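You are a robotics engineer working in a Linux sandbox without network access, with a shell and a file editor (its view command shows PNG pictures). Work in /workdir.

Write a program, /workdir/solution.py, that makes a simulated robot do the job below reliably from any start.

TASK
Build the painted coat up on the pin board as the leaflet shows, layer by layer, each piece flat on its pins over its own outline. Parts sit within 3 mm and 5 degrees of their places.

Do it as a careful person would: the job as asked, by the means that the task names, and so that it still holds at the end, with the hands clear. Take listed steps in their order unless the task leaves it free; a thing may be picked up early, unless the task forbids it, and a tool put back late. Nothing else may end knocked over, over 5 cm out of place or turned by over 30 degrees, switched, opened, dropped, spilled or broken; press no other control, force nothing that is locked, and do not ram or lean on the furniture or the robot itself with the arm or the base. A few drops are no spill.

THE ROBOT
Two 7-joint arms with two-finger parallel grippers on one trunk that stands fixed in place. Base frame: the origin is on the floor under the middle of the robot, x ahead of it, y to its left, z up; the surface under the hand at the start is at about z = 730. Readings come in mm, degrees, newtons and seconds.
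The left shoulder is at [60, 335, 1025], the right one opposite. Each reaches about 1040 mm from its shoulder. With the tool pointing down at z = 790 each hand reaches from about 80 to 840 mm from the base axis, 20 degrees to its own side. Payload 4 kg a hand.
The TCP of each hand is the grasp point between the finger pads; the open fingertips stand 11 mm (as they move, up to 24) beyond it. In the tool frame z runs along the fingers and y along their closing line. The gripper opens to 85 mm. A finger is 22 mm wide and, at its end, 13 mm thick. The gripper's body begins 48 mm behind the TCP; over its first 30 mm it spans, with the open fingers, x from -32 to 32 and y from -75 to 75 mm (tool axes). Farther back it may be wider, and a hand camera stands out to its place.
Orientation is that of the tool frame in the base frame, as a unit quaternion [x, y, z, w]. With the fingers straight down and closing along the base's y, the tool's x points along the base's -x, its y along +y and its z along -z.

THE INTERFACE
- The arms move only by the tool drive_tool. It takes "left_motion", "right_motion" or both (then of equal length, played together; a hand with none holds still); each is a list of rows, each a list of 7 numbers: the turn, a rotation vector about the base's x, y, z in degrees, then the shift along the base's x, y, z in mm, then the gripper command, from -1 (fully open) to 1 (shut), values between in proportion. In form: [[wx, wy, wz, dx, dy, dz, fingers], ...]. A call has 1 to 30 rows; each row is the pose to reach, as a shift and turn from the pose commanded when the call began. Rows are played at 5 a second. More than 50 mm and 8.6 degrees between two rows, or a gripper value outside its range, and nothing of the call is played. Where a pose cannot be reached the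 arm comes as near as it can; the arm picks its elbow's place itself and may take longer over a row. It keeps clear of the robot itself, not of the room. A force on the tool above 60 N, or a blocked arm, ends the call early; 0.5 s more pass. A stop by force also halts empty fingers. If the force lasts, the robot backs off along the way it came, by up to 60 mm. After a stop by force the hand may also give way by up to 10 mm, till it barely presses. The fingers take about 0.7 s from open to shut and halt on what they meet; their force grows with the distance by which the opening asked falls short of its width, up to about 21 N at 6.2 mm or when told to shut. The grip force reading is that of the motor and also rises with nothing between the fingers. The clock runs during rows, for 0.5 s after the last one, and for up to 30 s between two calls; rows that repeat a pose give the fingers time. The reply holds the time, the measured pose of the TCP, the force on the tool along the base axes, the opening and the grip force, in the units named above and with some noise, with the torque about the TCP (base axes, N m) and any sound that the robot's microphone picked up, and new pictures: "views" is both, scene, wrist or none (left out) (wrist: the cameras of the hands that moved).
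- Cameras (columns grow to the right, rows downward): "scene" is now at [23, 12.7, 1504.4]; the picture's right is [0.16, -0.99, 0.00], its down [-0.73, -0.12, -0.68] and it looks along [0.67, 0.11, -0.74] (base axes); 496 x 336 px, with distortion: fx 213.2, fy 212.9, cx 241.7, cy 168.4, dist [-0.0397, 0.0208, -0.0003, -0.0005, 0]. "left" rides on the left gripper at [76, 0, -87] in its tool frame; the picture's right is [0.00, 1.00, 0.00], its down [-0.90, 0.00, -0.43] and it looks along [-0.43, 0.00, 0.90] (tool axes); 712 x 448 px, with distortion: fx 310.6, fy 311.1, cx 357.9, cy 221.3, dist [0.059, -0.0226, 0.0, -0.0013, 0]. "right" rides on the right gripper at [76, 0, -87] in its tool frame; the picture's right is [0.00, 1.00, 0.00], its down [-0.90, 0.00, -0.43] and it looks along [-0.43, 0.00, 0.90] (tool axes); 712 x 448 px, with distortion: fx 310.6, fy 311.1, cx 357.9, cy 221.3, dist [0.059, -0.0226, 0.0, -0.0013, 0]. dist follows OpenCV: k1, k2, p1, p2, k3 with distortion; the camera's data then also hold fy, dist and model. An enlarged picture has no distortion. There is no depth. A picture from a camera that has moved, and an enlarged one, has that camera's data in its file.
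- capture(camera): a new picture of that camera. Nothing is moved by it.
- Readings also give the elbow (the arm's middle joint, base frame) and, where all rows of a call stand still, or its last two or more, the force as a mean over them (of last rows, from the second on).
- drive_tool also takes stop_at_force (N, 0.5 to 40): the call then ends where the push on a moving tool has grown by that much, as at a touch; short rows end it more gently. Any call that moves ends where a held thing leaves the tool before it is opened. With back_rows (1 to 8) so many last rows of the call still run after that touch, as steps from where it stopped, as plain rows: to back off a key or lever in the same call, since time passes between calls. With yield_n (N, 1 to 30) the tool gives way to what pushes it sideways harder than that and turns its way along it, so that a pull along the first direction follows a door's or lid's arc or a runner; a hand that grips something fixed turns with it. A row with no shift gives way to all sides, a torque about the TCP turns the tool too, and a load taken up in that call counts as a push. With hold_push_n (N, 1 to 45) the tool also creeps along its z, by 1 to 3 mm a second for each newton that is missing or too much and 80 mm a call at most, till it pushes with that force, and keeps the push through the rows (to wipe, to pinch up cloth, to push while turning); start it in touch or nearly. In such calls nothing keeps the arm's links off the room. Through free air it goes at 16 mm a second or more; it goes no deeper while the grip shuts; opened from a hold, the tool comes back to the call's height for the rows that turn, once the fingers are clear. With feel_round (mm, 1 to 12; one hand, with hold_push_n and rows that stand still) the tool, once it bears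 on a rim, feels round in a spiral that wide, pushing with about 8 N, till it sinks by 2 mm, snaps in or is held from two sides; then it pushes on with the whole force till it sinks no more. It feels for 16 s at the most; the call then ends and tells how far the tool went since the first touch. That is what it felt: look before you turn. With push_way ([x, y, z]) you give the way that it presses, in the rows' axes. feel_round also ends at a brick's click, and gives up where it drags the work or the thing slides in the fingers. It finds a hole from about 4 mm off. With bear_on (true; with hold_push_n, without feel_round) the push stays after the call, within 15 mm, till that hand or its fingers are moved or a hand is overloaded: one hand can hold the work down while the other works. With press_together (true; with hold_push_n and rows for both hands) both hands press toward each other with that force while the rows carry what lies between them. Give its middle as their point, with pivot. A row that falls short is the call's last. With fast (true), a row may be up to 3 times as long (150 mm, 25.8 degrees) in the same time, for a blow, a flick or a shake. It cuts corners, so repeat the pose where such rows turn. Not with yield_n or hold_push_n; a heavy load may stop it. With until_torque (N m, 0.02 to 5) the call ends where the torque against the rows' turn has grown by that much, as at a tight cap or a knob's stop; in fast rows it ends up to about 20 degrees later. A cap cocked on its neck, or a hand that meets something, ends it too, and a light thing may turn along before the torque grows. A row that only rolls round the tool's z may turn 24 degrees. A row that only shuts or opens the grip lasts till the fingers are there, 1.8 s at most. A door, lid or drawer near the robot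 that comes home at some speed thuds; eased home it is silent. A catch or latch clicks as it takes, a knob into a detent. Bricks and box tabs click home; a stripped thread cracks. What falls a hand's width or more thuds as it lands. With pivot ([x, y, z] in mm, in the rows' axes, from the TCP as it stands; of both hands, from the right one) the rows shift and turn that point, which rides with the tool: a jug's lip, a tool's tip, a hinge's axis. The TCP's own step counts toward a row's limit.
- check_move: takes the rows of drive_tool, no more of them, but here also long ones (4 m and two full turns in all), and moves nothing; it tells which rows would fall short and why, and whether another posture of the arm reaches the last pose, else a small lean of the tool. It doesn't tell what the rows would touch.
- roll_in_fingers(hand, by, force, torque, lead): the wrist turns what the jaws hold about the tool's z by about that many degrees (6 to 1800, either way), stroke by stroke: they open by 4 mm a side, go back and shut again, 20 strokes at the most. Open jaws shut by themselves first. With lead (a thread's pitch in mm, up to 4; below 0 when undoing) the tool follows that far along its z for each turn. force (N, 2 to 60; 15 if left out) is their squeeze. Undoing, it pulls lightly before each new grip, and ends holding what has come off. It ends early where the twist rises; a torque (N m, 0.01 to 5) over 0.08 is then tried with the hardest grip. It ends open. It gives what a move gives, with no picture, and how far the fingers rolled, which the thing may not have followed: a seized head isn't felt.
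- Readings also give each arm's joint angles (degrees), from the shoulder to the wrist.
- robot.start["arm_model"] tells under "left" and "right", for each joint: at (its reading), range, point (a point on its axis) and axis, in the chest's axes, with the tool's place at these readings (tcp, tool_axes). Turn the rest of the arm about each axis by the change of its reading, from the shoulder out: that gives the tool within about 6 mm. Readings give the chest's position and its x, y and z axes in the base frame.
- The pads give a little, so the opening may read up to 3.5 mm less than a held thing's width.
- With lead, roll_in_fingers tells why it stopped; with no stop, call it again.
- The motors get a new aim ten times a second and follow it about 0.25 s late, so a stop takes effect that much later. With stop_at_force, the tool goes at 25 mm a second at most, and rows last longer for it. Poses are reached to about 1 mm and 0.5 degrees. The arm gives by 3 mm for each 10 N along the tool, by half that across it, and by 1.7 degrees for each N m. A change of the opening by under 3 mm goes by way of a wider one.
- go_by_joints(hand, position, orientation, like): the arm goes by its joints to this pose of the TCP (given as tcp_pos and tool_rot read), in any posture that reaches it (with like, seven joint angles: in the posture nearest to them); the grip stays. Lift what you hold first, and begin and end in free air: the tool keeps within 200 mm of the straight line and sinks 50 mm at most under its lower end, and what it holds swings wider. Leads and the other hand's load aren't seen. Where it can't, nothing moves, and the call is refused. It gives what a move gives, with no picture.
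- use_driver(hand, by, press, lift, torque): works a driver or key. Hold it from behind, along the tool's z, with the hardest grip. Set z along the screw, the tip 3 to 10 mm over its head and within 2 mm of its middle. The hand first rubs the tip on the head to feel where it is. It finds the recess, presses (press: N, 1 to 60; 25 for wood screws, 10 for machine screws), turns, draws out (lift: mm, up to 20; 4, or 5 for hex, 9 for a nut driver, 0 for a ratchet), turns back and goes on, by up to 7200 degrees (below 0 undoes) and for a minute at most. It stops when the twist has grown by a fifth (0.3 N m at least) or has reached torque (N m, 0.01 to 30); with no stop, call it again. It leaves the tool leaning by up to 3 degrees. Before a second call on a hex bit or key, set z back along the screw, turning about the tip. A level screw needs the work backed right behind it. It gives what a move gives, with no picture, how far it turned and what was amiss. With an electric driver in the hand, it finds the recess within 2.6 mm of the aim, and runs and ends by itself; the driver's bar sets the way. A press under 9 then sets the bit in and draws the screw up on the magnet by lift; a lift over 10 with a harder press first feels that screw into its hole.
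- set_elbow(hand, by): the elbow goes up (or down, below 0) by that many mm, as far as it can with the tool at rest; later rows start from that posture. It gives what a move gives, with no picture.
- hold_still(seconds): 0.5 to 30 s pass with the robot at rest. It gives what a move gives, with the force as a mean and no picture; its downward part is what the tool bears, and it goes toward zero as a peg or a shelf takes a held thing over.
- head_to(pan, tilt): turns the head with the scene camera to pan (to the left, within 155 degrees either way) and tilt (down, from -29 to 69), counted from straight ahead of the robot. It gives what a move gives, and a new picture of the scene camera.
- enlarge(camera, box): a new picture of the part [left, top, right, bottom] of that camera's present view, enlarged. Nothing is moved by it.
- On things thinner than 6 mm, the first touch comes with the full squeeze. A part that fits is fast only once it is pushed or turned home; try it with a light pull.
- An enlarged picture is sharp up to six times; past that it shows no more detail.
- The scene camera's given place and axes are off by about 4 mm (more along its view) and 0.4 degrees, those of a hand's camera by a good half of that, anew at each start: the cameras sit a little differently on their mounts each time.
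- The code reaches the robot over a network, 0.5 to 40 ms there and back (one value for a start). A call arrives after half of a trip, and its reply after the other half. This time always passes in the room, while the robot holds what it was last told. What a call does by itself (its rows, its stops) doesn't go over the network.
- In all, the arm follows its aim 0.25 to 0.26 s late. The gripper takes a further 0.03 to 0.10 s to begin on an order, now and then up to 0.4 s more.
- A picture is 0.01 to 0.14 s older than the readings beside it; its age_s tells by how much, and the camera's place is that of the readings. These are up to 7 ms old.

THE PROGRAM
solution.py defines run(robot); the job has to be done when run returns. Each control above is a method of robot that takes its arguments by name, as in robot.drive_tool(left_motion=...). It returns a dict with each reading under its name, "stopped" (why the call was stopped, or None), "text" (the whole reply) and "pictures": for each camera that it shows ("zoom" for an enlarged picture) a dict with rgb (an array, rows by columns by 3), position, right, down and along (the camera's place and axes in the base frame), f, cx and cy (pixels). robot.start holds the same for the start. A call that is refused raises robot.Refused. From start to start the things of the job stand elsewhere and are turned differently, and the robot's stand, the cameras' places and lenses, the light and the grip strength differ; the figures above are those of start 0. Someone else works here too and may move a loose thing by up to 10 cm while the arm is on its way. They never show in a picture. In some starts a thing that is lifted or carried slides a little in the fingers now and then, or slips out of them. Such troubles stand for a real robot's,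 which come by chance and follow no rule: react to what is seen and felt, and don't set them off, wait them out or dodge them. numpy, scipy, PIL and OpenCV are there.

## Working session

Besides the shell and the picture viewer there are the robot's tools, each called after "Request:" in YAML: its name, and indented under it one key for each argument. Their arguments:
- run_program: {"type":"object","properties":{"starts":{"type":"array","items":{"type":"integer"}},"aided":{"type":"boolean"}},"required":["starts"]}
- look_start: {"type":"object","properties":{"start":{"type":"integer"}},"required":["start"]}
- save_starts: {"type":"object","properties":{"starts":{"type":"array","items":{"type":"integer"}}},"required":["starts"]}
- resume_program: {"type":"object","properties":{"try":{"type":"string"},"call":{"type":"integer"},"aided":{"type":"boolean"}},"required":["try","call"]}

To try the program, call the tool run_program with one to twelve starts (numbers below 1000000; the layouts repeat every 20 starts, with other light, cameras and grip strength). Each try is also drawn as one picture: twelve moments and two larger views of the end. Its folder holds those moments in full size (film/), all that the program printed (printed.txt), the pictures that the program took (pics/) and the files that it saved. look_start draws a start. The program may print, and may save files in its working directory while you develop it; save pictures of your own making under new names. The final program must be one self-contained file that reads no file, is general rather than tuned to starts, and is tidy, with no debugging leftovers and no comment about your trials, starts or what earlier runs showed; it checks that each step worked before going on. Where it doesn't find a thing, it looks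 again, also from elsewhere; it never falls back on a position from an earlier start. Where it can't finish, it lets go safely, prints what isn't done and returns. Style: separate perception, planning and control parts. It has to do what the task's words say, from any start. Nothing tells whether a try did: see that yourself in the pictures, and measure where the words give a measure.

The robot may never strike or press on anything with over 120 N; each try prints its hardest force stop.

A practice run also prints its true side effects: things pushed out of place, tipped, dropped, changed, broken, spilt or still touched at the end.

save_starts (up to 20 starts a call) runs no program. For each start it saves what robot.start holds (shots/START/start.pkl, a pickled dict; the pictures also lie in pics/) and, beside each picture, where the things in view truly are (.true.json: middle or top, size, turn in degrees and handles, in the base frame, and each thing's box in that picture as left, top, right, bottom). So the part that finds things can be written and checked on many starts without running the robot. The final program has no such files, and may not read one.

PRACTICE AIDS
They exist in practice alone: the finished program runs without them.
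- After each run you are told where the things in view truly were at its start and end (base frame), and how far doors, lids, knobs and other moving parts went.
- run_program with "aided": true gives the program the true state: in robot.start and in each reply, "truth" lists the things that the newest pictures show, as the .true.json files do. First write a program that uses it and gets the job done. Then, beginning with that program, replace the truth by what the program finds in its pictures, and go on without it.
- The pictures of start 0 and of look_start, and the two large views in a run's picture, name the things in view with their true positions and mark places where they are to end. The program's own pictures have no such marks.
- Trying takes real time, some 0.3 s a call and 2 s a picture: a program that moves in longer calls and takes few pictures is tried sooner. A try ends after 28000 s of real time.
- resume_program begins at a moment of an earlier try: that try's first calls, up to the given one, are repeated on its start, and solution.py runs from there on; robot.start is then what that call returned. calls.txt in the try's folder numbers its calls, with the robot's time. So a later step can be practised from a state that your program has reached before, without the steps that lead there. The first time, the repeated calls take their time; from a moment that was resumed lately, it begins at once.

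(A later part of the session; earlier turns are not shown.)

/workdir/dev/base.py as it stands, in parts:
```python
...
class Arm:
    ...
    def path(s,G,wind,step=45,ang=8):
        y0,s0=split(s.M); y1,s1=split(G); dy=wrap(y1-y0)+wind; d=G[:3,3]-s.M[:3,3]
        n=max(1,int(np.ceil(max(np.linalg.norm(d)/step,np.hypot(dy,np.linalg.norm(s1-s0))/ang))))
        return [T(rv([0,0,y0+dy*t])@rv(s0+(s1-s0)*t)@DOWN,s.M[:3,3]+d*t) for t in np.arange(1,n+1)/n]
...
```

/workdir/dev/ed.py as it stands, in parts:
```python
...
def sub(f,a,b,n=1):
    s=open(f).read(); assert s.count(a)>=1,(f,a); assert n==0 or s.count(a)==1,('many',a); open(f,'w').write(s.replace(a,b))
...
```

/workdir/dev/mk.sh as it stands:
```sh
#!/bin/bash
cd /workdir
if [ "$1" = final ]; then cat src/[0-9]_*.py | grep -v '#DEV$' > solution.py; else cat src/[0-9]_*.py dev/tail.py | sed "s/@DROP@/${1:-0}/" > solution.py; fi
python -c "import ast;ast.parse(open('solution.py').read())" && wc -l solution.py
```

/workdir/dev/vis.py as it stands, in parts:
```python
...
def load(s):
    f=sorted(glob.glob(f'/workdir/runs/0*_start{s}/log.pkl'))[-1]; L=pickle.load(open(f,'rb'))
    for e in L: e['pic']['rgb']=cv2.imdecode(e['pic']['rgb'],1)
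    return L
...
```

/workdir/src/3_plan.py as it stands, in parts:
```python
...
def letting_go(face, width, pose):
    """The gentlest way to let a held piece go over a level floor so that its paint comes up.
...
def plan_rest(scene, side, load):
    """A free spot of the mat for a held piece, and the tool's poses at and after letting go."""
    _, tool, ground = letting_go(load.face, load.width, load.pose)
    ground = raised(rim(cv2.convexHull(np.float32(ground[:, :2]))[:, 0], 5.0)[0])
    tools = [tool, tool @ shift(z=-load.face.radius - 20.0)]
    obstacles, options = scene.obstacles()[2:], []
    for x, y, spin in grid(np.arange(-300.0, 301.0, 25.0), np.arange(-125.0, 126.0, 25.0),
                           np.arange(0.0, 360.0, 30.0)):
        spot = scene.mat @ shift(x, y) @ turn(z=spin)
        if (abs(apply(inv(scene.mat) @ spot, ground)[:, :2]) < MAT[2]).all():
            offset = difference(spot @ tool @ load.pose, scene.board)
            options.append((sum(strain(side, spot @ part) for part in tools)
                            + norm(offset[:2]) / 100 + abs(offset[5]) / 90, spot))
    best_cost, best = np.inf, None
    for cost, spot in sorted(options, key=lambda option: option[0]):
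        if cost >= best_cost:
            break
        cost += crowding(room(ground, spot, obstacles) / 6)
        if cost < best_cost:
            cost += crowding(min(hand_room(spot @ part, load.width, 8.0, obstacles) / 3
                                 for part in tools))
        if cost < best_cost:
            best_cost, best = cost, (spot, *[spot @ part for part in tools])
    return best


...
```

```bash
cd /workdir && sed -n 1,380p src/4_do.py
```

```text
# ----------------------------------------------------------------------------
# Control
# ----------------------------------------------------------------------------

ATTEMPTS, SEARCHES = 14, 4  # at most, for one piece
FULL_OPENING = 85.0
LIGHT_PUSH, FIRM_PUSH = 2.5, 5.0  # newtons; more turns a piece in the fingers


class Trouble(Exception):
    """A step did not work."""


class Lost(Trouble):
    """A piece is nowhere to be seen."""


def zoom(robot, camera, finder, points):
    """An enlarged picture of what lies around some points; finder is the camera's whole view."""
    pixels, size = finder.pixels(points), np.array(finder.hidden.shape[::-1])
    low = np.clip(pixels.min(axis=0) - 6, 0, size - 40).astype(int)
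    high = np.clip(pixels.max(axis=0) + 6, low + 40, size).astype(int)
    return robot.enlarge(camera=camera, box=[*low.tolist(), *high.tolist()])["pictures"]["zoom"]


def around(face, pose, margin):
    """The corners of a piece's surroundings."""
    low, high = face.polygon.min(axis=0) - margin, face.polygon.max(axis=0) + margin
    return apply(pose, box(*zip(low, high), (0.0, -face.thickness)))


class Load:
    """A piece in a hand; the anchor is its pose there as touch has told it."""

    def __init__(self, face, width, pose):
        self.face, self.width = face, width
        self.pose = self.anchor = pose


class Arm:
    """An arm with its gripper and its camera."""

    def __init__(self, robot, side):
        self.robot, self.side = robot, side
        self.sign = 1.0 if side == "left" else -1.0
        self.offset = np.zeros(3)  # from the arm's readings to the common frame
        self.read(robot.start)
        self.aim, self.asked, self.parked, self.load = self.tool, FULL_OPENING, False, None
        picture = robot.start["pictures"][side]
        self.finder = View(picture, camera_pose(picture))
        self.camera_offset = (self.tool @ CAMERA_MOUNT)[:3, 3] - picture["position"]
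        self.camera_error, self.tint = np.eye(4), np.zeros(3)

    def read(self, reply):
        self.tool = shift(*(self.offset + reply[self.side + "_tcp_pos"]))
        self.tool[:3, :3] = Rotation.from_quat(reply[self.side + "_tool_rot"]).as_matrix()
        self.opening = reply[self.side + "_gripper_width"]
        self.last_joint = reply[self.side + "_joint angles"][6]

    def stance(self):
        """The present stance, its twist counted as the last joint is wound."""
        now = stance(self.side, self.tool)
        now[3] += 360.0 * round((180.0 - self.sign * self.last_joint - now[3]) / 360.0)
        return now

    def holds(self):
        return self.load is not None and self.opening > self.asked + 2.5

    def cargo(self):
        """The corners of what the hand holds, in the tool frame."""
        return [apply(self.load.pose, self.load.face.corners)] if self.load else []

    def play(self, tools, **options):
        """Plays up to 30 poses; tells whether it got through them."""
        fingers = float(np.clip(1.0 - 2.0 * self.asked / FULL_OPENING, -1.0, 1.0))
        rows = [[*np.roll(difference(tool, self.aim), 3).tolist(), fingers] for tool in tools]
        reply = self.robot.drive_tool(**{self.side + "_motion": rows}, **options)
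        self.read(reply)
        self.aim, self.parked = self.tool if reply["stopped"] else tools[-1], False
        if reply["stopped"]: note('stopped', reply["stopped"][:90], reply[self.side + "_ft_force"], self.tool[:3, 3])  #DEV
        if self.load and not self.holds():
            raise Trouble("it slipped out of the fingers")
        return not reply["stopped"]

    def drive(self, tools, guard=None):
        """Passes through some poses; tells whether it got through without a touch.

        The arm moves in small jerks, so half of what it misses by is put down to chance.
        """
        options = {"stop_at_force": guard} if guard else {}
        if not all(self.play(tools[k:k + 30], **options) for k in range(0, len(tools), 30)):
            return False
        self.aim = nudged(self.aim, 0.5 * difference(self.tool, self.aim))
        return True

    def glide(self, goal, step=15.0, guard=None):
        """Goes straight to a pose."""
        way = difference(goal, self.aim)
        count = int(max(norm(way[:3]) / step, norm(way[3:]) / 4.0)) + 1
        return self.drive([nudged(self.aim, way * (k + 1) / count) for k in range(count)], guard)

    def settle(self, goal, lever=30.0):
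        """Tries a few times to stand right over a pose, also with what reaches out so far."""
        for _ in range(5):
            way = difference(goal, self.tool)
            if norm(way[:2]) + lever * np.radians(abs(way[5])) < 0.65 and gap(goal, self.tool) < 2.0:
                break
            self.glide(goal)
        note('   settle', difference(goal, self.tool), _)  #DEV

    def press(self, tools, force):
        """Bears down with a force while it passes over some poses."""
        self.play([at(tool, (*tool[:2, 3], self.aim[2, 3])) for tool in tools],
                  hold_push_n=force, push_way=[0.0, 0.0, -1.0])
        self.aim = at(self.aim, (*self.aim[:2, 3], self.tool[2, 3] - 1.0))

    def sink(self, force):
        """Goes down until it bears on something."""
        for _ in range(8):
            height = self.tool[2, 3]
            self.press([self.aim] * 8, force)
            note('      sink', self.tool[:3, 3])  #DEV
            if self.tool[2, 3] > height - 1.5:
                break

    def travel(self, scene, goal):
        self.aim = self.tool
        if not self.drive(plan_route(scene, self.side, self.stance(), goal, self.cargo())):
            raise Trouble(f"the {self.side} arm was stopped on its way")
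        if gap(goal, self.tool) > 12.0:
            raise Trouble(f"the {self.side} arm fell short")

    def hover(self, scene, goal):
        self.travel(scene, lifted(scene, goal, self.cargo()))

    def rise(self, scene):
        """Goes straight up to the height for travel, slowly at first."""
        top = lifted(scene, self.tool, self.cargo())
        way = top[2, 3] - self.tool[2, 3]
        self.drive([at(top, top[:3, 3] - (0.0, 0.0, way * (1.0 - share ** 2)))
                    for share in np.linspace(0.0, 1.0, int(way / 7.0) + 2)[1:]])

    def park(self, scene):
        if not self.parked:
            self.travel(scene, tool_in(self.side, (390.0, 35.0 * self.sign, 980.0, 180.0, 0, 0)))
            self.parked = True

    def grip(self, opening):
        self.asked = float(np.clip(opening, 0.0, FULL_OPENING))
        self.play([self.aim] * 3)

    def release(self, play):
        opening, self.load = self.load.width + 2 * play, None
        self.grip(opening)

    def look(self, around=None):
        """A view from the hand: the whole one, or enlarged around some points."""
        if around is None:
            picture = self.robot.capture(camera=self.side)["pictures"][self.side]
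        else:
            self.finder.pose = self.tool @ CAMERA_MOUNT @ self.camera_error
            picture = zoom(self.robot, self.side, self.finder, around)
        pose = shift(*(self.offset + self.camera_offset)) @ camera_pose(picture) @ self.camera_error
        view = View(picture, pose, self.tint)
        view.hide_hand(self.tool, self.opening)
        view.rgb = picture["rgb"]  #DEV
        return view


class Lookout:
    """Moves the cameras and keeps the scene up to date."""

    def __init__(self, robot):
        self.robot, self.scene = robot, Scene()
        self.arms = {side: Arm(robot, side) for side in SHOULDERS}
        self.head_error = np.eye(4)  # from the head camera's frame to the common one
        self.pans = cycle((0.0, 12.0, -12.0))
        self.board_lost = True
        self.brushwork = {}

    def use(self, side):
        """Makes way for an arm."""
        for arm in self.arms.values():
            if arm.side != side:
                arm.park(self.scene)
        return self.arms.get(side)

    def visit(self, target, twist=None, side=None):
        """Brings a hand's camera over a point, and gives that arm."""
        scene = self.scene
        arm = self.use(side or handier_side(target, scene.board[:3, 3]))
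        tool = plan_look(scene, arm.side, target, twist or arm.stance()[3])
        if tool is None:
            raise Trouble("there is no place to look from")
        arm.travel(scene, tool)
        return arm

    def hide_fixtures(self, view):
        scene = self.scene
        view.hide(apply(scene.board, np.r_[raised(BOARD), raised(BOARD, -BOARD_SIZE[2])]))
        view.hide(apply(scene.leaflet, raised(LEAFLET)))
        for piece in scene.built:
            view.hide_piece(piece, scene.place(piece))

    def survey(self):
        """Finds board, mat, leaflet and loose pieces with the head camera."""
        scene = self.scene
        self.use(None)
        picture = self.robot.head_to(pan=next(self.pans), tilt=55.0)["pictures"]["scene"]
        whole = View(picture, self.head_error @ camera_pose(picture))
        board = scene.board
        if self.board_lost:
            middle = apply(self.head_error, (520.0, 0.0, BOARD_HEIGHT))
            board = find_board([whole], middle, (800.0, 1200.0)).pose
        pictures = [zoom(self.robot, "scene", whole,
                         raised(rectangle(500.0, 350.0)) + board[:3, 3] + (10.0, side, -8.0))
                    for side in (0.0, -345.0, 345.0)]
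        tint = mat_tint([View(pictures[0], self.head_error @ camera_pose(pictures[0]))], board)
        tiles = [View(tile, self.head_error @ camera_pose(tile), tint) for tile in pictures]
        if self.board_lost:
            fit = fit_outline(tiles[:1], BOARD_OUTLINE, board, (8, 5, 3), FLAT)
            note('board by head', fit.quality, fit.pose[:3, 3], heading(fit.pose))  #DEV
            if fit.quality < 0.45:
                raise Trouble("the board was not found")
            scene.board, self.board_lost = fit.pose, False
        if scene.mat is None:
            scene.mat = find_mat(tiles, scene.board)
            scene.leaflet = find_leaflet(whole, scene.mat)
        for tile in tiles:
            self.hide_fixtures(tile)
        chart = Chart(tiles, scene.mat @ shift(z=THICKNESS), (1100.0, 560.0), 1.5)
        found = spot_pieces(chart, scene.wanting(), 0.25)
        scene.loose = {piece: match.pose for piece, match in found.items()}
        note('survey', {p.name: round(m.score, 2) for p, m in found.items()})  #DEV

    def calibrate(self, side):
        """Finds how a hand's camera sits, and gives the board's pose as that arm sees it."""
        scene, arm = self.scene, self.use(side)
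        middle, views = scene.board[:3, 3], []
        inward = np.r_[SHOULDERS[side][:2] - middle[:2], 0.0]
        for twist, lean, nearer in ((60, 0, 80.0), (140, 22, 0.0), (220, 22, 0.0), (300, 0, 80.0)):
            target = middle + nearer * inward / norm(inward)
            arm.travel(scene, viewpoint(side, target, 245.0, twist, lean))
            views.append(arm.look(apply(scene.board, raised(BOARD * 1.25))))
        given = views[0].pose
        fit = fit_outline(views, BOARD_OUTLINE, scene.board, (20, 12, 8, 5, 3, 2, 1.2, 1, 1),
                          (15.0, 15.0, 5.0, 0.5, 0.5, 3.0), camera_slack=(3, 3, 4, 0.4, 0.4, 0.4))
        if fit.quality < 0.5:
            raise Trouble("the board was not found")
        arm.camera_error = arm.camera_error @ inv(given) @ views[0].pose
        arm.tint = arm.tint + mat_tint(views, fit.pose)
        note('calibrated', side, fit.quality, difference(arm.camera_error, np.eye(4)), difference(fit.pose, shift() @ turn(z=-90)))  #DEV
        return levelled(fit.pose)

    def prepare(self):
        """Brings the head camera and both hands into one frame, that of the right arm."""
        scene = self.scene
        self.board_lost, scene.mat, scene.leaflet = True, None, None
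        self.survey()
        left, right = self.calibrate("left"), self.calibrate("right")
        self.arms["left"].offset = right[:3, 3] - left[:3, 3]
        self.arms["left"].tool[:3, 3] += self.arms["left"].offset
        self.head_error = shift(*(right[:3, 3] - scene.board[:3, 3]))
        scene.board, scene.mat = right, self.head_error @ scene.mat
        scene.leaflet = self.head_error @ scene.leaflet
        scene.loose = {piece: self.head_error @ pose for piece, pose in scene.loose.items()}
        return True

    def sight_board(self, arm):
        """Renews the board's pose as a hand sees it past the pieces."""
        scene = self.scene
        view = arm.look(apply(scene.board, raised(BOARD * 1.15)))
        for piece, pose in scene.poses().items():
            view.hide_piece(piece, pose)
        if arm.load:
            view.hide_piece(arm.load.face, arm.tool @ arm.load.pose)
        for spans, slack in (((3, 2, 1.2, 1), UNMOVED), ((14, 10, 7, 5, 3, 2, 1.2, 1), STEADY)):
            fit = fit_outline([view], BOARD_OUTLINE, scene.board, spans, slack)
            show('board', view, None, fit, difference(fit.pose, scene.board))  #DEV
            if fit.quality > SURE:
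                scene.board = at(levelled(fit.pose), (*fit.pose[:2, 3], scene.board[2, 3]))
                return
        self.board_lost = True
        raise Trouble("the board was not where it had been seen")

    def look_over(self, arm, face):
        """Renews the places of what lies around a piece; gives where that may be."""
        scene, view = self.scene, arm.look()
        self.hide_fixtures(view)
        plane = at(scene.mat, (*scene.loose[face][:2, 3], scene.mat[2, 3] + THICKNESS))
        found = spot_pieces(Chart([view], plane, (440.0, 440.0), 1.5), scene.wanting(), 0.3)
        guesses = [scene.loose[face]]
        if face in found:
            guesses.insert(0 if found[face].score > SURE else 1, found[face].pose)
        scene.loose.update({piece: match.pose for piece, match in found.items()
                            if match.score > SURE and scene.uppermost(piece) in (piece, None)})
        note('look_over', {p.name: round(m.score, 2) for p, m in found.items()})  #DEV
        for other, pose in scene.loose.items():
            view.hide_piece(other, pose)
        scene.mat = fit_outline([view], MAT_OUTLINE, scene.mat, (10, 6, 3),
                                (4.0, 4.0, 0.01, 0.01, 0.01, 0.5)).pose
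        return guesses

    def measure(self, arm, face, guess, margin=14.0):
        """Renews a loose piece's pose from a close view; tells whether that worked."""
        view = arm.look(around(face, guess, margin))
        fit = measure_face(view, face, guess)
        if fit.quality < CLEAR and face in self.brushwork:
            fit = measure_brushwork(view, face, self.brushwork[face], guess)
        level = self.scene.resting(face, fit.pose, fit.pose[:3, 3] - view.pose[:3, 3])
        if not face.on_edge:
            fit = steadied(view, face, fit, level)
        pose = facing_like(level, guess) if face.on_edge else fit.pose
        show('measure', view, face, fit, pose[:3, 3])  #DEV
        if not (is_genuine(view, face, fit) and self.scene.admits(face, pose)):
            return False
        self.scene.loose[face] = pose
        if face in PIECES and face not in self.brushwork and min(fit.quality, fit.seen) > 0.82:
            self.memorise(view, face, pose)
        return True

    def memorise(self, view, piece, pose):
        """Notes a piece's brushwork, if there is enough of it to know the piece by."""
        marks = Chart([view], pose, (2 * piece.radius + 10.0,) * 2, MARK_CELL).marks(piece.polygon)
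        note('   marks', len(marks.spots))  #DEV
        if len(marks.spots) > 120:
            self.brushwork[piece] = marks

    def find_paint(self, face, side):
        """Looks at both sides of a piece on edge, and turns its pose to suit its paint."""
        pose, scores = self.scene.loose[face], []
        for way in (1.0, -1.0):
            twist = stance(side, pose @ turn(z=-90.0 * way) @ DOWN)[3]
            arm = self.visit(apply(pose, (0.0, 50.0 * way, 0.0)), twist, side)
            view = arm.look(around(face, pose, 10.0))
            scores.append(paintedness(view, face, pose, way))
            show('side', view, face, Fit(pose, 1, 1), way, scores)  #DEV
        if scores[1] > scores[0]:
            self.scene.loose[face] = pose @ turn(z=180.0)

    def confirm(self, piece, twist):
        """Measures a piece and its neighbours where it is thought to be; gives the arm or None."""
        scene, face = self.scene, self.scene.uppermost(piece)
        if face is None:
            return None
        arm = self.visit(scene.loose[face][:3, 3], twist)
        if not any(self.measure(arm, face, guess) for guess in self.look_over(arm, face)):
            del scene.loose[face]
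            return None
        for other in neighbours(scene, face):
            self.measure(arm, other, scene.loose[other])
        return arm

    def scan(self, piece, spot, twist):
        """Looks around a point for a piece that may lie any way up, on top of anything."""
        scene = self.scene
        arm = self.visit(spot, twist)
        view = arm.look()
        view.hide(apply(scene.leaflet, raised(LEAFLET)))
        low = at(scene.mat, (*spot[:2], scene.mat[2, 3] + THICKNESS))
        if piece in self.brushwork:
            match = recognise(view, self.brushwork[piece], low, (520.0, 440.0))
            note('scan by brushwork', spot, match.score, match.pose[:3, 3], tilt(match.pose))  #DEV
            if match.score and self.measure(arm, piece, match.pose, 25.0):
                return
        for other, pose in scene.poses().items():
            if other.paint == piece.paint:
                view.hide_piece(other, pose)
        charts = [Chart([view], low, (560.0, 440.0), 1.5),
                  Chart([view], scene.board @ shift(z=33.0), (260.0, 320.0), 1.5)]
        for face in piece.faces:
            offers = [match for chart in charts for match in chart.find(face.polygon, face.paint)
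                      if match.score > 0.2 and scene.on_table(
                          scene.resting(face, match.pose, match.pose[:3, 3] - view.pose[:3, 3]))]
            note('scan', spot, piece.faces.index(face), [(round(m.score, 2), m.pose[:3, 3].round()) for m in offers[:6]])  #DEV
            for match in sorted(offers, key=lambda offer: -offer.score)[:3]:
                if self.measure(arm, face, match.pose, 30.0):
                    return
```

```bash
cd /workdir && sed -n 380,720p src/4_do.py; cat dev/tail.py; cat dev/lg.sh
```

```text
                    return

    def locate(self, piece, twist):
        """Finds and measures a piece, looking ever farther; gives the arm that saw it."""
        scene = self.scene
        last = [scene.loose[face][:3, 3] for face in piece.faces if face in scene.loose]
        spots = apply(scene.mat, raised([(0, 0), (-180, 0), (180, 0), (-360, 0), (360, 0)]))
        near, far = ([partial(self.scan, piece, spot, twist) for spot in part]
                     for part in (last, spots))
        for search in [None, *near, self.survey, *far]:
            if search:
                search()
            if arm := self.confirm(piece, twist):
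                return arm
        raise Lost("it was not found")

    def in_hand(self, arm):
        """Measures anew how a piece lies in the hand."""
        load = arm.load
        guess = arm.tool @ load.pose
        view = arm.look(around(load.face, guess, 10.0))
        free = measure_held(view, load.face, guess, arm.tool)
        if free.quality < SURE and load.face in self.brushwork:
            free = max(free, measure_brushwork(view, load.face, self.brushwork[load.face], guess),
                       key=lambda fit: fit.quality)
        fit = steadied(view, load.face, free, arm.tool @ load.anchor)
        show('in_hand', view, load.face, fit, difference(fit.pose, guess), arm.opening, 'SLID' * (fit is free))  #DEV
        if fit.quality < 0.4:
            raise Trouble("it was not seen in the hand")
        load.pose = inv(arm.tool) @ fit.pose
        if fit is free:
            load.anchor = load.pose

    def inspect(self, arm, piece):
        """Measures how a piece sits on its pins, from several sides if need be."""
        scene = self.scene
        for twist in (None, 90.0, 270.0, 180.0):
            self.visit(scene.board[:3, 3], twist, arm.side)
            self.sight_board(arm)
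            place = scene.place(piece)
            view = arm.look(around(piece, place, 12.0))
            fits = [fit_outline([view], seated_outline(piece), place @ shift(z=height),
                                (3.0, 2.0, 1.4, 1.0, 1.0), PINNED) for height in (0.0, 5.0)]
            fit = max(fits, key=lambda fit: fit.quality)
            show('placed', view, piece, fit, difference(fit.pose, place), distance(piece, fit.pose, place))  #DEV
            if fit.quality > 0.5:
                scene.loose[piece] = fit.pose
                return
        del scene.loose[piece]
        raise Trouble("it was not seen on its pins")

    def review(self):
        """Looks the whole coat over; gives the pieces that aren't seen in their places."""
        scene = self.scene
        doubtful = list(scene.built)
        for twist in (180.0, 90.0, 270.0):
            arm = self.visit(scene.board[:3, 3], twist)
            self.sight_board(arm)
            view = arm.look(apply(scene.board @ shift(z=20.0), raised(BOARD)))
            for piece in sorted(scene.built, key=PIECES.index, reverse=True):
                fit = fit_outline([view], seated_outline(piece), scene.place(piece),
                                  (2.0, 1.4, 1.4), UNMOVED)
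                show('review', view, piece, fit)  #DEV
                if piece in doubtful and (fit.quality > 0.4 or fit.seen < 0.2):
                    doubtful.remove(piece)
                view.hide_piece(piece, scene.place(piece))
            if not doubtful:
                break
        return doubtful


class Builder:
    """Brings the pieces to their places."""

    def __init__(self, robot):
        self.lookout = Lookout(robot)
        self.scene, self.arms = self.lookout.scene, self.lookout.arms
        self.tried = defaultdict(list)
        self.twists = defaultdict(lambda: cycle((180.0, 90.0, 270.0)))

    def pick(self, face, grasp):
        """Takes a loose piece, and gives the arm that holds it."""
        scene, arm = self.scene, self.lookout.use(grasp.side)
        note('grasp', grasp.side, grasp.width, grasp.play, grasp.cost, stance(grasp.side, scene.loose[face] @ grasp.tool), stance(grasp.side, scene.place(face.piece) @ grasp.tool))  #DEV
        arm.asked = grasp.width + 2 * grasp.play
        expected = scene.loose[face]
        self.tried[face].append(grasp.tool)
        arm.hover(scene, shift(z=20.0) @ expected @ grasp.tool)
        if (not self.lookout.measure(arm, face, expected)
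                or distance(face, scene.loose[face], expected) > 6.0):
            raise Trouble("it was not where it had been seen")
        goal = scene.loose[face] @ grasp.tool
        above = shift(z=face.thickness + 5.0) @ goal
        if not arm.glide(above, 4.0, guard=5.0):
            raise Trouble("the hand met something above it")
        arm.settle(above)
        if not arm.glide(goal, 1.5, guard=4.0) and gap(goal, arm.tool) > 3.0:
            raise Trouble("a finger met something beside it")
        note('   at grasp', difference(goal, arm.tool), arm.opening)  #DEV
        arm.grip(grasp.width - 10.0)
        note('   gripped', grasp.width, arm.opening)  #DEV
        arm.load = Load(face, grasp.width, inv(arm.tool) @ scene.loose[face])
        try:
            if not arm.holds() or arm.opening > grasp.width + 2.5:
                raise Trouble("the fingers missed it")
            if face is face.piece:
                self.lookout.in_hand(arm)
        except Trouble:
            arm.release(grasp.play + 1.0)
            raise
        del scene.loose[face]
        arm.rise(scene)
        return arm

    def lay_down(self, arm):
        """Puts what a hand holds on a free part of the mat, painted side up."""
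        scene, piece = self.scene, arm.load.face.piece
        plan = plan_rest(scene, arm.side, arm.load)
        if plan is None:
            raise Trouble("there is no room to lay it down")
        spot, goal, away = plan
        note('lay_down', spot[:3, 3], stance(arm.side, goal), 'slant', np.degrees(np.arccos(np.clip(((goal @ arm.load.pose)[:3, :3] @ arm.load.face.paintward)[2], -1, 1))), 'drop', apply(goal @ arm.load.pose, arm.load.face.corners)[:, 2].min() - spot[2, 3])  #DEV
        arm.hover(scene, goal)
        arm.glide(shift(z=0.5) @ goal, 4.0, guard=4.0)
        scene.loose[piece] = spot @ shift(z=THICKNESS)
        arm.release(8.0)
        arm.glide(away, 6.0)
        arm.rise(scene)

    def offset(self, arm):
        """A held piece's pose, counted from its place."""
        return inv(self.scene.place(arm.load.face)) @ arm.tool @ arm.load.pose

    def over(self, arm, height=0.0, move=np.eye(4)):
        """The tool pose that holds a piece over its place."""
        return self.scene.place(arm.load.face) @ move @ shift(z=height) @ inv(arm.load.pose)

    def sight(self, arm):
        self.lookout.in_hand(arm)
        self.lookout.sight_board(arm)

    def probe(self, arm, entry):
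        """Moves a piece about on the tips of its pins; tells whether it sank past them."""
        piece = arm.load.face
        for moves in plan_probes(piece, entry):
            arm.press([self.over(arm, move=move) for move in moves], LIGHT_PUSH)
            note('      probe', difference(self.offset(arm), np.eye(4)))  #DEV
            if next_entry(piece, self.offset(arm)) < entry:
                arm.press([arm.tool], LIGHT_PUSH)
                arm.sink(LIGHT_PUSH)
                return True
        return False

    def thread(self, arm):
        """Brings a held piece onto all of its pins."""
        load, piece = arm.load, arm.load.face
        entry = piece.entries.max()
        arm.hover(self.scene, self.over(arm))
        self.sight(arm)
        arm.glide(lifted(self.scene, self.over(arm), arm.cargo()))
        if not arm.glide(self.over(arm, entry + 3.0), 3.0, guard=5.0):
            raise Trouble("it met something above its pins")
        for _ in range(4):
            self.sight(arm)
            arm.settle(self.over(arm, entry + 2.5), piece.radius)
            note('   ready', entry, hole_error(piece, self.offset(arm)))  #DEV
            arm.sink(LIGHT_PUSH)
            while entry := next_entry(piece, self.offset(arm)):
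                note('   STALL', piece.name, _, entry, hole_heights(piece, self.offset(arm)).max())  #DEV
                if not self.probe(arm, entry):
                    break
            else:
                return
            error = hole_heights(piece, self.offset(arm)).max() - (entry - 0.4)
            if abs(error) < 2.5:
                load.anchor = inv(arm.tool) @ shift(z=-error) @ arm.tool @ load.pose
            arm.glide(self.over(arm, entry + 2.5), 1.0)
        raise Trouble("it would not go on its pins")

    def seat(self, arm):
        """Eases a threaded piece down to the layer below, and lets go."""
        piece = arm.load.face
        for _ in range(3):
            note('   DOWN', piece.name, _, difference(self.offset(arm), np.eye(4)))  #DEV
            if hole_heights(piece, self.offset(arm)).max() < 1.5:
                break
            self.lookout.in_hand(arm)
            arm.press([self.over(arm, move=shift(*0.6 * spot)) for spot in CIRCLE], FIRM_PUSH)
            arm.sink(FIRM_PUSH)
        arm.release(RELEASE_PLAY)
        self.scene.loose[piece] = self.scene.place(piece)
        arm.rise(self.scene)

    def press_home(self, piece):
        """Pushes a piece down its pins with shut fingers; tells whether it felt to be home."""
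        scene = self.scene
        poses = [scene.loose[piece] @ shift(z=1.0), scene.place(piece) @ shift(z=1.0)]
        push = plan_push(scene, piece, poses, piece.holes.mean(axis=0))
        if push is None:
            raise Trouble("there is no room to press it down")
        arm = self.bear_on(push)
        height = arm.tool[2, 3] - push.tools[-1][2, 3]
        note('   pressed', height + 1)  #DEV
        arm.rise(scene)
        return height < 0.5

    def drag(self, face, push):
        """Slides a piece along under shut fingers."""
        note('drag', push.side, difference(push.tools[-1], push.tools[0]))  #DEV
        arm = self.bear_on(push)
        arm.press(push.tools[1:], FIRM_PUSH)
        self.scene.loose[face] = push.tools[-1] @ inv(push.tools[0]) @ self.scene.loose[face]
        arm.rise(self.scene)

    def bear_on(self, push):
        arm = self.lookout.use(push.side)
        arm.asked = 0.0
        arm.hover(self.scene, push.tools[0])
        arm.glide(shift(z=5.0) @ push.tools[0], 4.0, guard=4.0)
        arm.sink(FIRM_PUSH)
        return arm

    def move_aside(self, face):
        """Brings a piece, or else one that is in its way, to where it is easier to take."""
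        for other in [face, *neighbours(self.scene, face)]:
            if grasp := plan_grasp(self.scene, other, SHOULDERS, None, self.tried[other]):
                return self.lay_down(self.pick(other, grasp))
            if push := plan_drag(self.scene, other):
                return self.drag(other, push)
        raise Trouble("there is no room to take it")

    def advance(self, piece):
        """Takes a piece a step further; tells whether it is in its place."""
        scene = self.scene
        arm = self.lookout.locate(piece, next(self.twists[piece]))
        face = scene.uppermost(piece)
        if face.on_edge:
            self.lookout.find_paint(face, arm.side)
        if face is not piece:
            self.move_aside(face)
            return False
        if not is_threaded(piece, scene.offset(piece)):
            grasp = (plan_grasp(scene, piece, [arm.side], scene.place(piece), self.tried[piece])
                     or plan_grasp(scene, piece, SHOULDERS, scene.place(piece), self.tried[piece]))
            if grasp is None:
                self.move_aside(piece)
                return False
            arm = self.pick(piece, grasp)
            self.thread(arm)
            self.seat(arm)
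        return self.finish(arm, piece)

    def finish(self, arm, piece):
        """Checks a piece on its pins and presses it home if need be; tells whether it sits."""
        scene, slack = self.scene, 2.5
        for _ in range(3):
            self.lookout.inspect(arm, piece)
            if not is_threaded(piece, scene.offset(piece)):
                break
            if standing_height(piece, scene.offset(piece)) < slack:
                del scene.loose[piece]
                scene.built.append(piece)
                return True
            if self.press_home(piece):
                slack = 4.0  # touch tells heights better than a picture does
        return False

    def review(self):
        """Takes the pieces that are out of place off the list of those built."""
        for piece in self.lookout.review():
            self.scene.built.remove(piece)
            self.scene.loose[piece] = self.scene.place(piece)
        return True

    def recover(self):
        """Brings both hands up, empty."""
        scene = self.scene
        for arm in self.arms.values():
            if arm.load and not arm.holds():
                face, pose, arm.load = arm.load.face, arm.tool @ arm.load.pose, None
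                scene.loose[face] = scene.resting(face, pose, (0.0, 0.0, -1.0))
            if not arm.parked:
                arm.rise(scene)
        if self.lookout.board_lost and scene.mat is not None:
            self.lookout.survey()
        for arm in self.arms.values():
            if arm.load:
                self.lay_down(arm)

    def withdraw(self):
        self.lookout.use(None)
        return True

    def persist(self, name, step, attempts):
        """Repeats a step, each time with free hands, until it tells that it is done."""
        searches = 0
        for _ in range(attempts):
            note('=====', name, _)  #DEV
            try:
                self.recover()
                if step():
                    return True
            except Exception as trouble:  # whatever went wrong, the next attempt looks anew
                print(f"{name}: {trouble}")
                note('TROUBLE', name, trouble, '' if isinstance(trouble, Trouble) else traceback.format_exc())  #DEV
                searches += isinstance(trouble, Lost)
            if searches == SEARCHES:
                break
        return False

    def build(self, pieces):
        """Builds pieces in their order, as far as that goes."""
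        return all(self.persist(piece.name, partial(self.advance, piece), ATTEMPTS)
                   for piece in pieces)

    def work(self):
        scene = self.scene
        if self.persist("board", self.lookout.prepare, SEARCHES) and self.build(PIECES):
            if not self.persist("last look", self.review, SEARCHES):
                print("The finished coat could not be looked over.")
            self.build([piece for piece in scene.wanting() if not is_covered(piece)])
        self.persist("hands", self.withdraw, SEARCHES)
        if scene.wanting():
            print("Not done:", ", ".join(piece.name for piece in scene.wanting()))
        else:
            print("The coat is built.")


def run(robot):
    Builder(robot).work()


# ---- development only ----
import pickle, time, traceback
np.set_printoptions(precision=2, suppress=True, linewidth=220)
import sys
REC = []; VIEWS = []
COUNT = [0]
LOG = []
def note(*a):
    if not LOG: LOG.append(open('log.txt', 'w', buffering=1))
    print('[%d]' % len(REC), *[round(float(x), 2) if isinstance(x, (float, np.floating)) else x for x in a], file=LOG[0])
def show(tag, view, piece, fit, *a):
    COUNT[0] += 1
    note('  ', tag, '#%d' % COUNT[0], (piece.piece.name + ['', ' BACK', ' EDGE'][piece.piece.faces.index(piece)]) if piece else '', 'q %.2f seen %.2f' % (fit.quality, fit.seen), fit.pose[:3, 3], 'tilt %.1f' % tilt(fit.pose), *a)
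    L = sys._getframe(1).f_locals
    VIEWS.append(dict(n=COUNT[0], tag=tag, pic=[list(e['pictures'].values())[0] for _, _, e in REC if e['pictures']][-1], pose=view.pose, tint=np.log(view.rgb[0, 0] + 4.) - view.logs[0, 0], hidden=cv2.imencode('.png', view.hidden)[1], piece=piece and piece.piece.name, face=piece and piece.piece.faces.index(piece), fit=fit.pose, q=fit.quality, guess=L.get('guess', L.get('place'))))
    im = view.rgb.copy(); im[view.hidden > 0] = im[view.hidden > 0] * 0.6
    for u in view.pixels(apply(fit.pose, np.concatenate([e.points for e in (piece.outline if piece else BOARD_OUTLINE)]))):
        if abs(u).max() < 5000: cv2.circle(im, (int(round(u[0] * 4)), int(round(u[1] * 4))), 4, (0, 0, 255), -1, cv2.LINE_AA, 2)
    cv2.imwrite('v%03d_%s.jpg' % (COUNT[0], tag), im[..., ::-1])
class Rec:
    def __init__(s, r): s.r = r; s.start = r.start; s.Refused = r.Refused
    def __getattr__(s, n):
        def f(**k):
            rep = getattr(s.r, n)(**k); e = dict(rep)
            e['pictures'] = {c: dict(p, rgb=cv2.imencode('.png', p['rgb'], [cv2.IMWRITE_PNG_COMPRESSION, 1])[1]) for c, p in (rep.get('pictures') or {}).items()}
            REC.append((n, k, e))
            for l in rep['text'].split('\n'):
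                if 'reach' in l or 'sound' in l.lower() or 'heard' in l.lower(): note('   TEXT', l[:200])
            return rep
        return f
_run = run
def run(robot):
    t0 = time.process_time()
    try: _run(Rec(robot))
    except Exception: print(traceback.format_exc())
    print('calls', len(REC), 'pictures', sum(bool(e['pictures']) for _, _, e in REC), 'cpu', round(time.process_time() - t0), 't', [e['t'] for _, _, e in REC if 't' in e][-1:])
    pickle.dump(VIEWS, open('views.pkl', 'wb'))
    pickle.dump((dict(robot.start), REC), open('rec.pkl', 'wb'))

DROP = @DROP@
if DROP:
    _thread = Builder.thread; _done = set()
    def thread(self, arm):
        piece = arm.load.face
        if piece not in _done and (DROP == 1 or piece.name in DROP):
            _done.add(piece); rng = np.random.default_rng(int(abs(arm.tool[0, 3]) * 100))
            tools = plan_route(self.scene, arm.side, arm.stance(), lifted(self.scene, self.over(arm), arm.cargo()), arm.cargo())
            far = rng.uniform(0, 170); k = min(i for i, t in enumerate(tools) if norm(t[:2, 3] - tools[-1][:2, 3]) <= far)
            arm.aim = arm.tool
            if k > 1: arm.drive(tools[:max(k - 4, 1)])
            rest = (tools + tools[-1:] * 8)[max(k - 4, 1):][:12]
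            g = lambda w: 1 - 2 * w / 85
            rows = [[*np.roll(difference(t, arm.aim), 3).tolist(), g(arm.load.width + 5) if 2 <= i < 7 else g(arm.asked)] for i, t in enumerate(rest)]
            e = arm.robot.drive_tool(**{arm.side + '_motion': rows}); arm.read(e); arm.aim = arm.tool if e['stopped'] else rest[-1]
            arm.load = None; arm.grip(arm.asked)
            note('DROPPED', piece.name, far)
            raise Trouble('dropped for a test')
        _thread(self, arm)
    Builder.thread = thread
#!/bin/bash
# summary of logs
for d in /workdir/runs/$1*; do echo "## $(basename $d)"; grep -E "${2:-TROUBLE|STALL|SLID|stopped|TEXT}" $d/log.txt | cut -c1-${3:-170}; done
```

```bash
cd /workdir && cat dev/ed.py && python - <<'E'
import sys; sys.path.insert(0,'dev')
from ed import *
sub(P, '''    _, tool, ground = letting_go(load.face, load.width, load.pose)
''', '''    _, tool, ground = letting_go(load.face, load.width, load.pose)
    if tool is None:
        return None
''')
E
dev/mk.sh 1; ls runs | tail -20
```

```text
H,S,P,D='/workdir/src/1_head.py','/workdir/src/2_see.py','/workdir/src/3_plan.py','/workdir/src/4_do.py'
def sub(f,a,b,n=1):
    s=open(f).read(); assert s.count(a)>=1,(f,a); assert n==0 or s.count(a)==1,('many',a); open(f,'w').write(s.replace(a,b))
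def swap(f,start,end,new):
    """replaces from the text start up to (not including) the text end"""
    s=open(f).read(); assert s.count(start)==1,(start,s.count(start)); i=s.index(start); j=s.index(end,i+len(start)) if end else len(s); open(f,'w').write(s[:i]+new+s[j:])
1949 solution.py
011_start20
012_start20
013_start20
014_start20
014_start21
014_start22
014_start23
015_start20
016_start20
017_start20
018_start20
018_start22
018_start24
018_start25
019_start21
019_start37
020_start21
020_start23
020_start26
020_start37
```

Request:
run_program:
  starts: [37,21,23,26]
  aided: true

```text
start 37: the program ran to its end; ended at 713 s after 377 calls; force stops 0; side effects: none; picture: runs/021_start37/film.png
truly, at the start (base frame, mm): left olive sleeve middle [402.0, 338.0, 741.0], turned -39.0 degrees; right olive sleeve middle [370.0, 207.0, 742.0], turned -90.0 degrees; olive underlayer middle [370.0, 121.0, 742.0], turned -90.0 degrees; chestnut checked skirt panel middle [429.0, -160.0, 742.0], turned -76.0 degrees; brown checked skirt panel middle [330.0, -232.0, 742.0], turned -90.0 degrees; chestnut bodice middle [419.0, -350.0, 742.0], turned 106.0 degrees; violet collar middle [437.0, -249.0, 742.0], turned 21.0 degrees; cream belt ties middle [242.0, -341.0, 742.0], turned 158.0 degrees; cream belt middle [499.0, -383.0, 737.0], turned 9.0 degrees; pin board middle [380.0, -20.0, 763.0], turned -90.0 degrees; coat work mat middle [390.0, -20.0, 734.0], turned -90.0 degrees; coat leaflet middle [706.0, -105.0, 863.0], turned -97.0 degrees
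truly, at the end (base frame, mm): left olive sleeve middle [401.0, 23.0, 754.0], turned -90.0 degrees; right olive sleeve middle [401.0, -63.0, 754.0], turned -90.0 degrees; olive underlayer middle [383.0, -18.0, 763.0], turned -90.0 degrees; chestnut checked skirt panel middle [330.0, 108.0, 742.0], turned 101.0 degrees; brown checked skirt panel middle [330.0, -232.0, 742.0], turned -90.0 degrees; chestnut bodice middle [420.0, -18.0, 772.0], turned -89.0 degrees; violet collar middle [468.0, -27.0, 772.0], turned -90.0 degrees; cream belt ties middle [242.0, -341.0, 742.0], turned 158.0 degrees; cream belt middle [499.0, -383.0, 737.0], turned 9.0 degrees; pin board middle [380.0, -20.0, 763.0], turned -90.0 degrees; coat work mat middle [390.0, -20.0, 734.0], turned -90.0 degrees; pan tray leaflet middle [756.0, 690.0, 1123.0], turned 90.0 degrees; coat leaflet middle [706.0, -105.0, 863.0], turned -97.0 degrees
left sleeve: dropped for a test
right sleeve: dropped for a test
underlayer: dropped for a test
bodice: dropped for a test
collar: dropped for a test
chestnut skirt panel: dropped for a test
chestnut skirt panel: the right arm fell short
chestnut skirt panel: the right arm fell short
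chestnut skirt panel: the right arm fell short
chestnut skirt panel: row 1 steps farther than a row can; nothing moved
chestnut skirt panel: row 1 steps farther than a row can; nothing moved
chestnut skirt panel: row 1 steps farther than a row can; nothing moved
chestnut skirt panel: row 1 steps farther than a row can; nothing moved
chestnut skirt panel: row 1 steps farther than a row can; nothing moved
chestnut skirt panel: row 1 steps farther than a row can; nothing moved
chestnut skirt panel: row 1 steps farther than a row can; nothing moved
chestnut skirt panel: row 1 steps farther than a row can; nothing moved
chestnut skirt panel: row 1 steps farther than a row can; nothing moved
hands: row 1 steps farther than a row can; nothing moved
hands: row 1 steps farther than a row can; nothing moved
hands: row 1 steps farther than a row can; nothing moved
hands: row 1 steps farther than a row can; nothing moved
Not done: chestnut skirt panel, brown skirt panel, belt, belt ties
calls 364 pictures 131 cpu 121 t [712.4]

start 21: the program ran to its end; ended at 1326 s after 663 calls; force stops 0; side effects: none; picture: runs/021_start21/film.png
truly, at the start (base frame, mm): left olive sleeve middle [503.0, 370.0, 734.0], turned -93.0 degrees; right olive sleeve middle [400.0, 241.0, 742.0], turned -163.0 degrees; olive underlayer middle [470.0, 121.0, 742.0], turned -90.0 degrees; chestnut checked skirt panel middle [430.0, -155.0, 742.0], turned -90.0 degrees; brown checked skirt panel middle [412.0, -315.0, 742.0], turned -175.0 degrees; chestnut bodice middle [549.0, -170.0, 742.0], turned -94.0 degrees; violet collar middle [643.0, -343.0, 742.0], turned 77.0 degrees; cream belt ties middle [473.0, -405.0, 739.0], turned 9.0 degrees; cream belt middle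 [536.0, -343.0, 742.0], turned -36.0 degrees; pin board middle [480.0, -20.0, 763.0], turned -90.0 degrees; coat work mat middle [490.0, -20.0, 734.0], turned -90.0 degrees; coat leaflet middle [780.0, 22.0, 863.0], turned -88.0 degrees
truly, at the end (base frame, mm): left olive sleeve middle [503.0, 20.0, 754.0], turned -90.0 degrees; right olive sleeve middle [502.0, -67.0, 754.0], turned -90.0 degrees; olive underlayer middle [485.0, -21.0, 763.0], turned -90.0 degrees; chestnut checked skirt panel middle [447.0, 2.0, 772.0], turned -90.0 degrees; brown checked skirt panel middle [447.0, -43.0, 772.0], turned -90.0 degrees; chestnut bodice middle [521.0, -21.0, 772.0], turned -90.0 degrees; violet collar middle [568.0, -31.0, 772.0], turned -90.0 degrees; cream belt ties middle [455.0, -9.0, 781.0], turned -91.0 degrees; cream belt middle [506.0, -23.0, 781.0], turned -89.0 degrees
left sleeve: dropped for a test
right sleeve: dropped for a test
underlayer: dropped for a test
bodice: dropped for a test
collar: dropped for a test
chestnut skirt panel: dropped for a test
brown skirt panel: dropped for a test
belt: dropped for a test
belt: there is no room to take it
belt: it was not where it had been seen
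belt: it was not where it had been seen
belt: it was not found
belt: there is no room to press it down
belt: there is no room to press it down
belt ties: dropped for a test
The coat is built.
calls 663 pictures 279 cpu 334 t [1325.7]

start 23: the program ran to its end; ended at 639 s after 253 calls; force stops 0; side effects: none; picture: runs/021_start23/film.png
truly, at the start (base frame, mm): left olive sleeve middle [549.0, 335.0, 742.0], turned 35.0 degrees; right olive sleeve middle [570.0, 207.0, 742.0], turned -90.0 degrees; olive underlayer middle [639.0, 136.0, 742.0], turned 89.0 degrees; chestnut checked skirt panel middle [530.0, -155.0, 742.0], turned -90.0 degrees; brown checked skirt panel middle [461.0, -336.0, 742.0], turned -14.0 degrees; chestnut bodice middle [689.0, -349.0, 742.0], turned 162.0 degrees; violet collar middle [703.0, -265.0, 742.0], turned -19.0 degrees; cream belt ties middle [557.0, -391.0, 740.0], turned 14.0 degrees; cream belt middle [739.0, -141.0, 742.0], turned 102.0 degrees; pin board middle [580.0, -20.0, 763.0], turned -90.0 degrees; coat work mat middle [590.0, -20.0, 734.0], turned -90.0 degrees
truly, at the end (base frame, mm): left olive sleeve middle [601.0, 23.0, 754.0], turned -90.0 degrees; right olive sleeve middle [601.0, -64.0, 754.0], turned -90.0 degrees; olive underlayer middle [613.0, 34.0, 777.0], turned -10.0 degrees; chestnut checked skirt panel middle [530.0, -155.0, 742.0], turned -90.0 degrees; brown checked skirt panel middle [461.0, -336.0, 742.0], turned -14.0 degrees; chestnut bodice middle [689.0, -349.0, 742.0], turned 162.0 degrees; violet collar middle [703.0, -265.0, 742.0], turned -19.0 degrees; cream belt ties middle [557.0, -391.0, 740.0], turned 14.0 degrees; cream belt middle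 [739.0, -141.0, 742.0], turned 102.0 degrees
left sleeve: dropped for a test
right sleeve: dropped for a test
underlayer: dropped for a test
underlayer: it was not found
underlayer: it was not found
underlayer: it was not found
underlayer: it was not found
Not done: underlayer, bodice, collar, chestnut skirt panel, brown skirt panel, belt, belt ties
calls 253 pictures 110 cpu 167 t [638.7]

start 26: the program ran to its end; ended at 999 s after 549 calls; force stops 0; side effects: none; picture: runs/021_start26/film.png
truly, at the start (base frame, mm): left olive sleeve middle [392.0, 426.0, 742.0], turned 144.0 degrees; right olive sleeve middle [537.0, 342.0, 742.0], turned -104.0 degrees; olive underlayer middle [507.0, 231.0, 742.0], turned 94.0 degrees; chestnut checked skirt panel middle [380.0, -55.0, 742.0], turned -90.0 degrees; brown checked skirt panel middle [380.0, -132.0, 742.0], turned -90.0 degrees; chestnut bodice middle [609.0, -203.0, 742.0], turned 7.0 degrees; violet collar middle [544.0, -264.0, 742.0], turned 31.0 degrees; cream belt ties middle [437.0, -261.0, 742.0], turned -113.0 degrees; cream belt middle [576.0, 1.0, 742.0], turned 119.0 degrees; pin board middle [430.0, 80.0, 763.0], turned -90.0 degrees; coat work mat middle [440.0, 80.0, 734.0], turned -90.0 degrees; coat leaflet middle [763.0, 68.0, 863.0], turned -81.0 degrees
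truly, at the end (base frame, mm): left olive sleeve middle [451.0, 123.0, 754.0], turned -90.0 degrees; right olive sleeve middle [451.0, 37.0, 754.0], turned -90.0 degrees; olive underlayer middle [433.0, 81.0, 763.0], turned -90.0 degrees; chestnut checked skirt panel middle [396.0, 104.0, 772.0], turned -90.0 degrees; brown checked skirt panel middle [396.0, 59.0, 772.0], turned -90.0 degrees; chestnut bodice middle [470.0, 81.0, 772.0], turned -90.0 degrees; violet collar middle [517.0, 72.0, 772.0], turned -90.0 degrees; cream belt ties middle [403.0, 92.0, 781.0], turned -90.0 degrees; cream belt middle [454.0, 81.0, 781.0], turned -90.0 degrees
left sleeve: dropped for a test
right sleeve: dropped for a test
underlayer: dropped for a test
bodice: dropped for a test
collar: dropped for a test
chestnut skirt panel: dropped for a test
brown skirt panel: dropped for a test
belt: dropped for a test
belt ties: dropped for a test
The coat is built.
calls 549 pictures 191 cpu 155 t [998.7]
```

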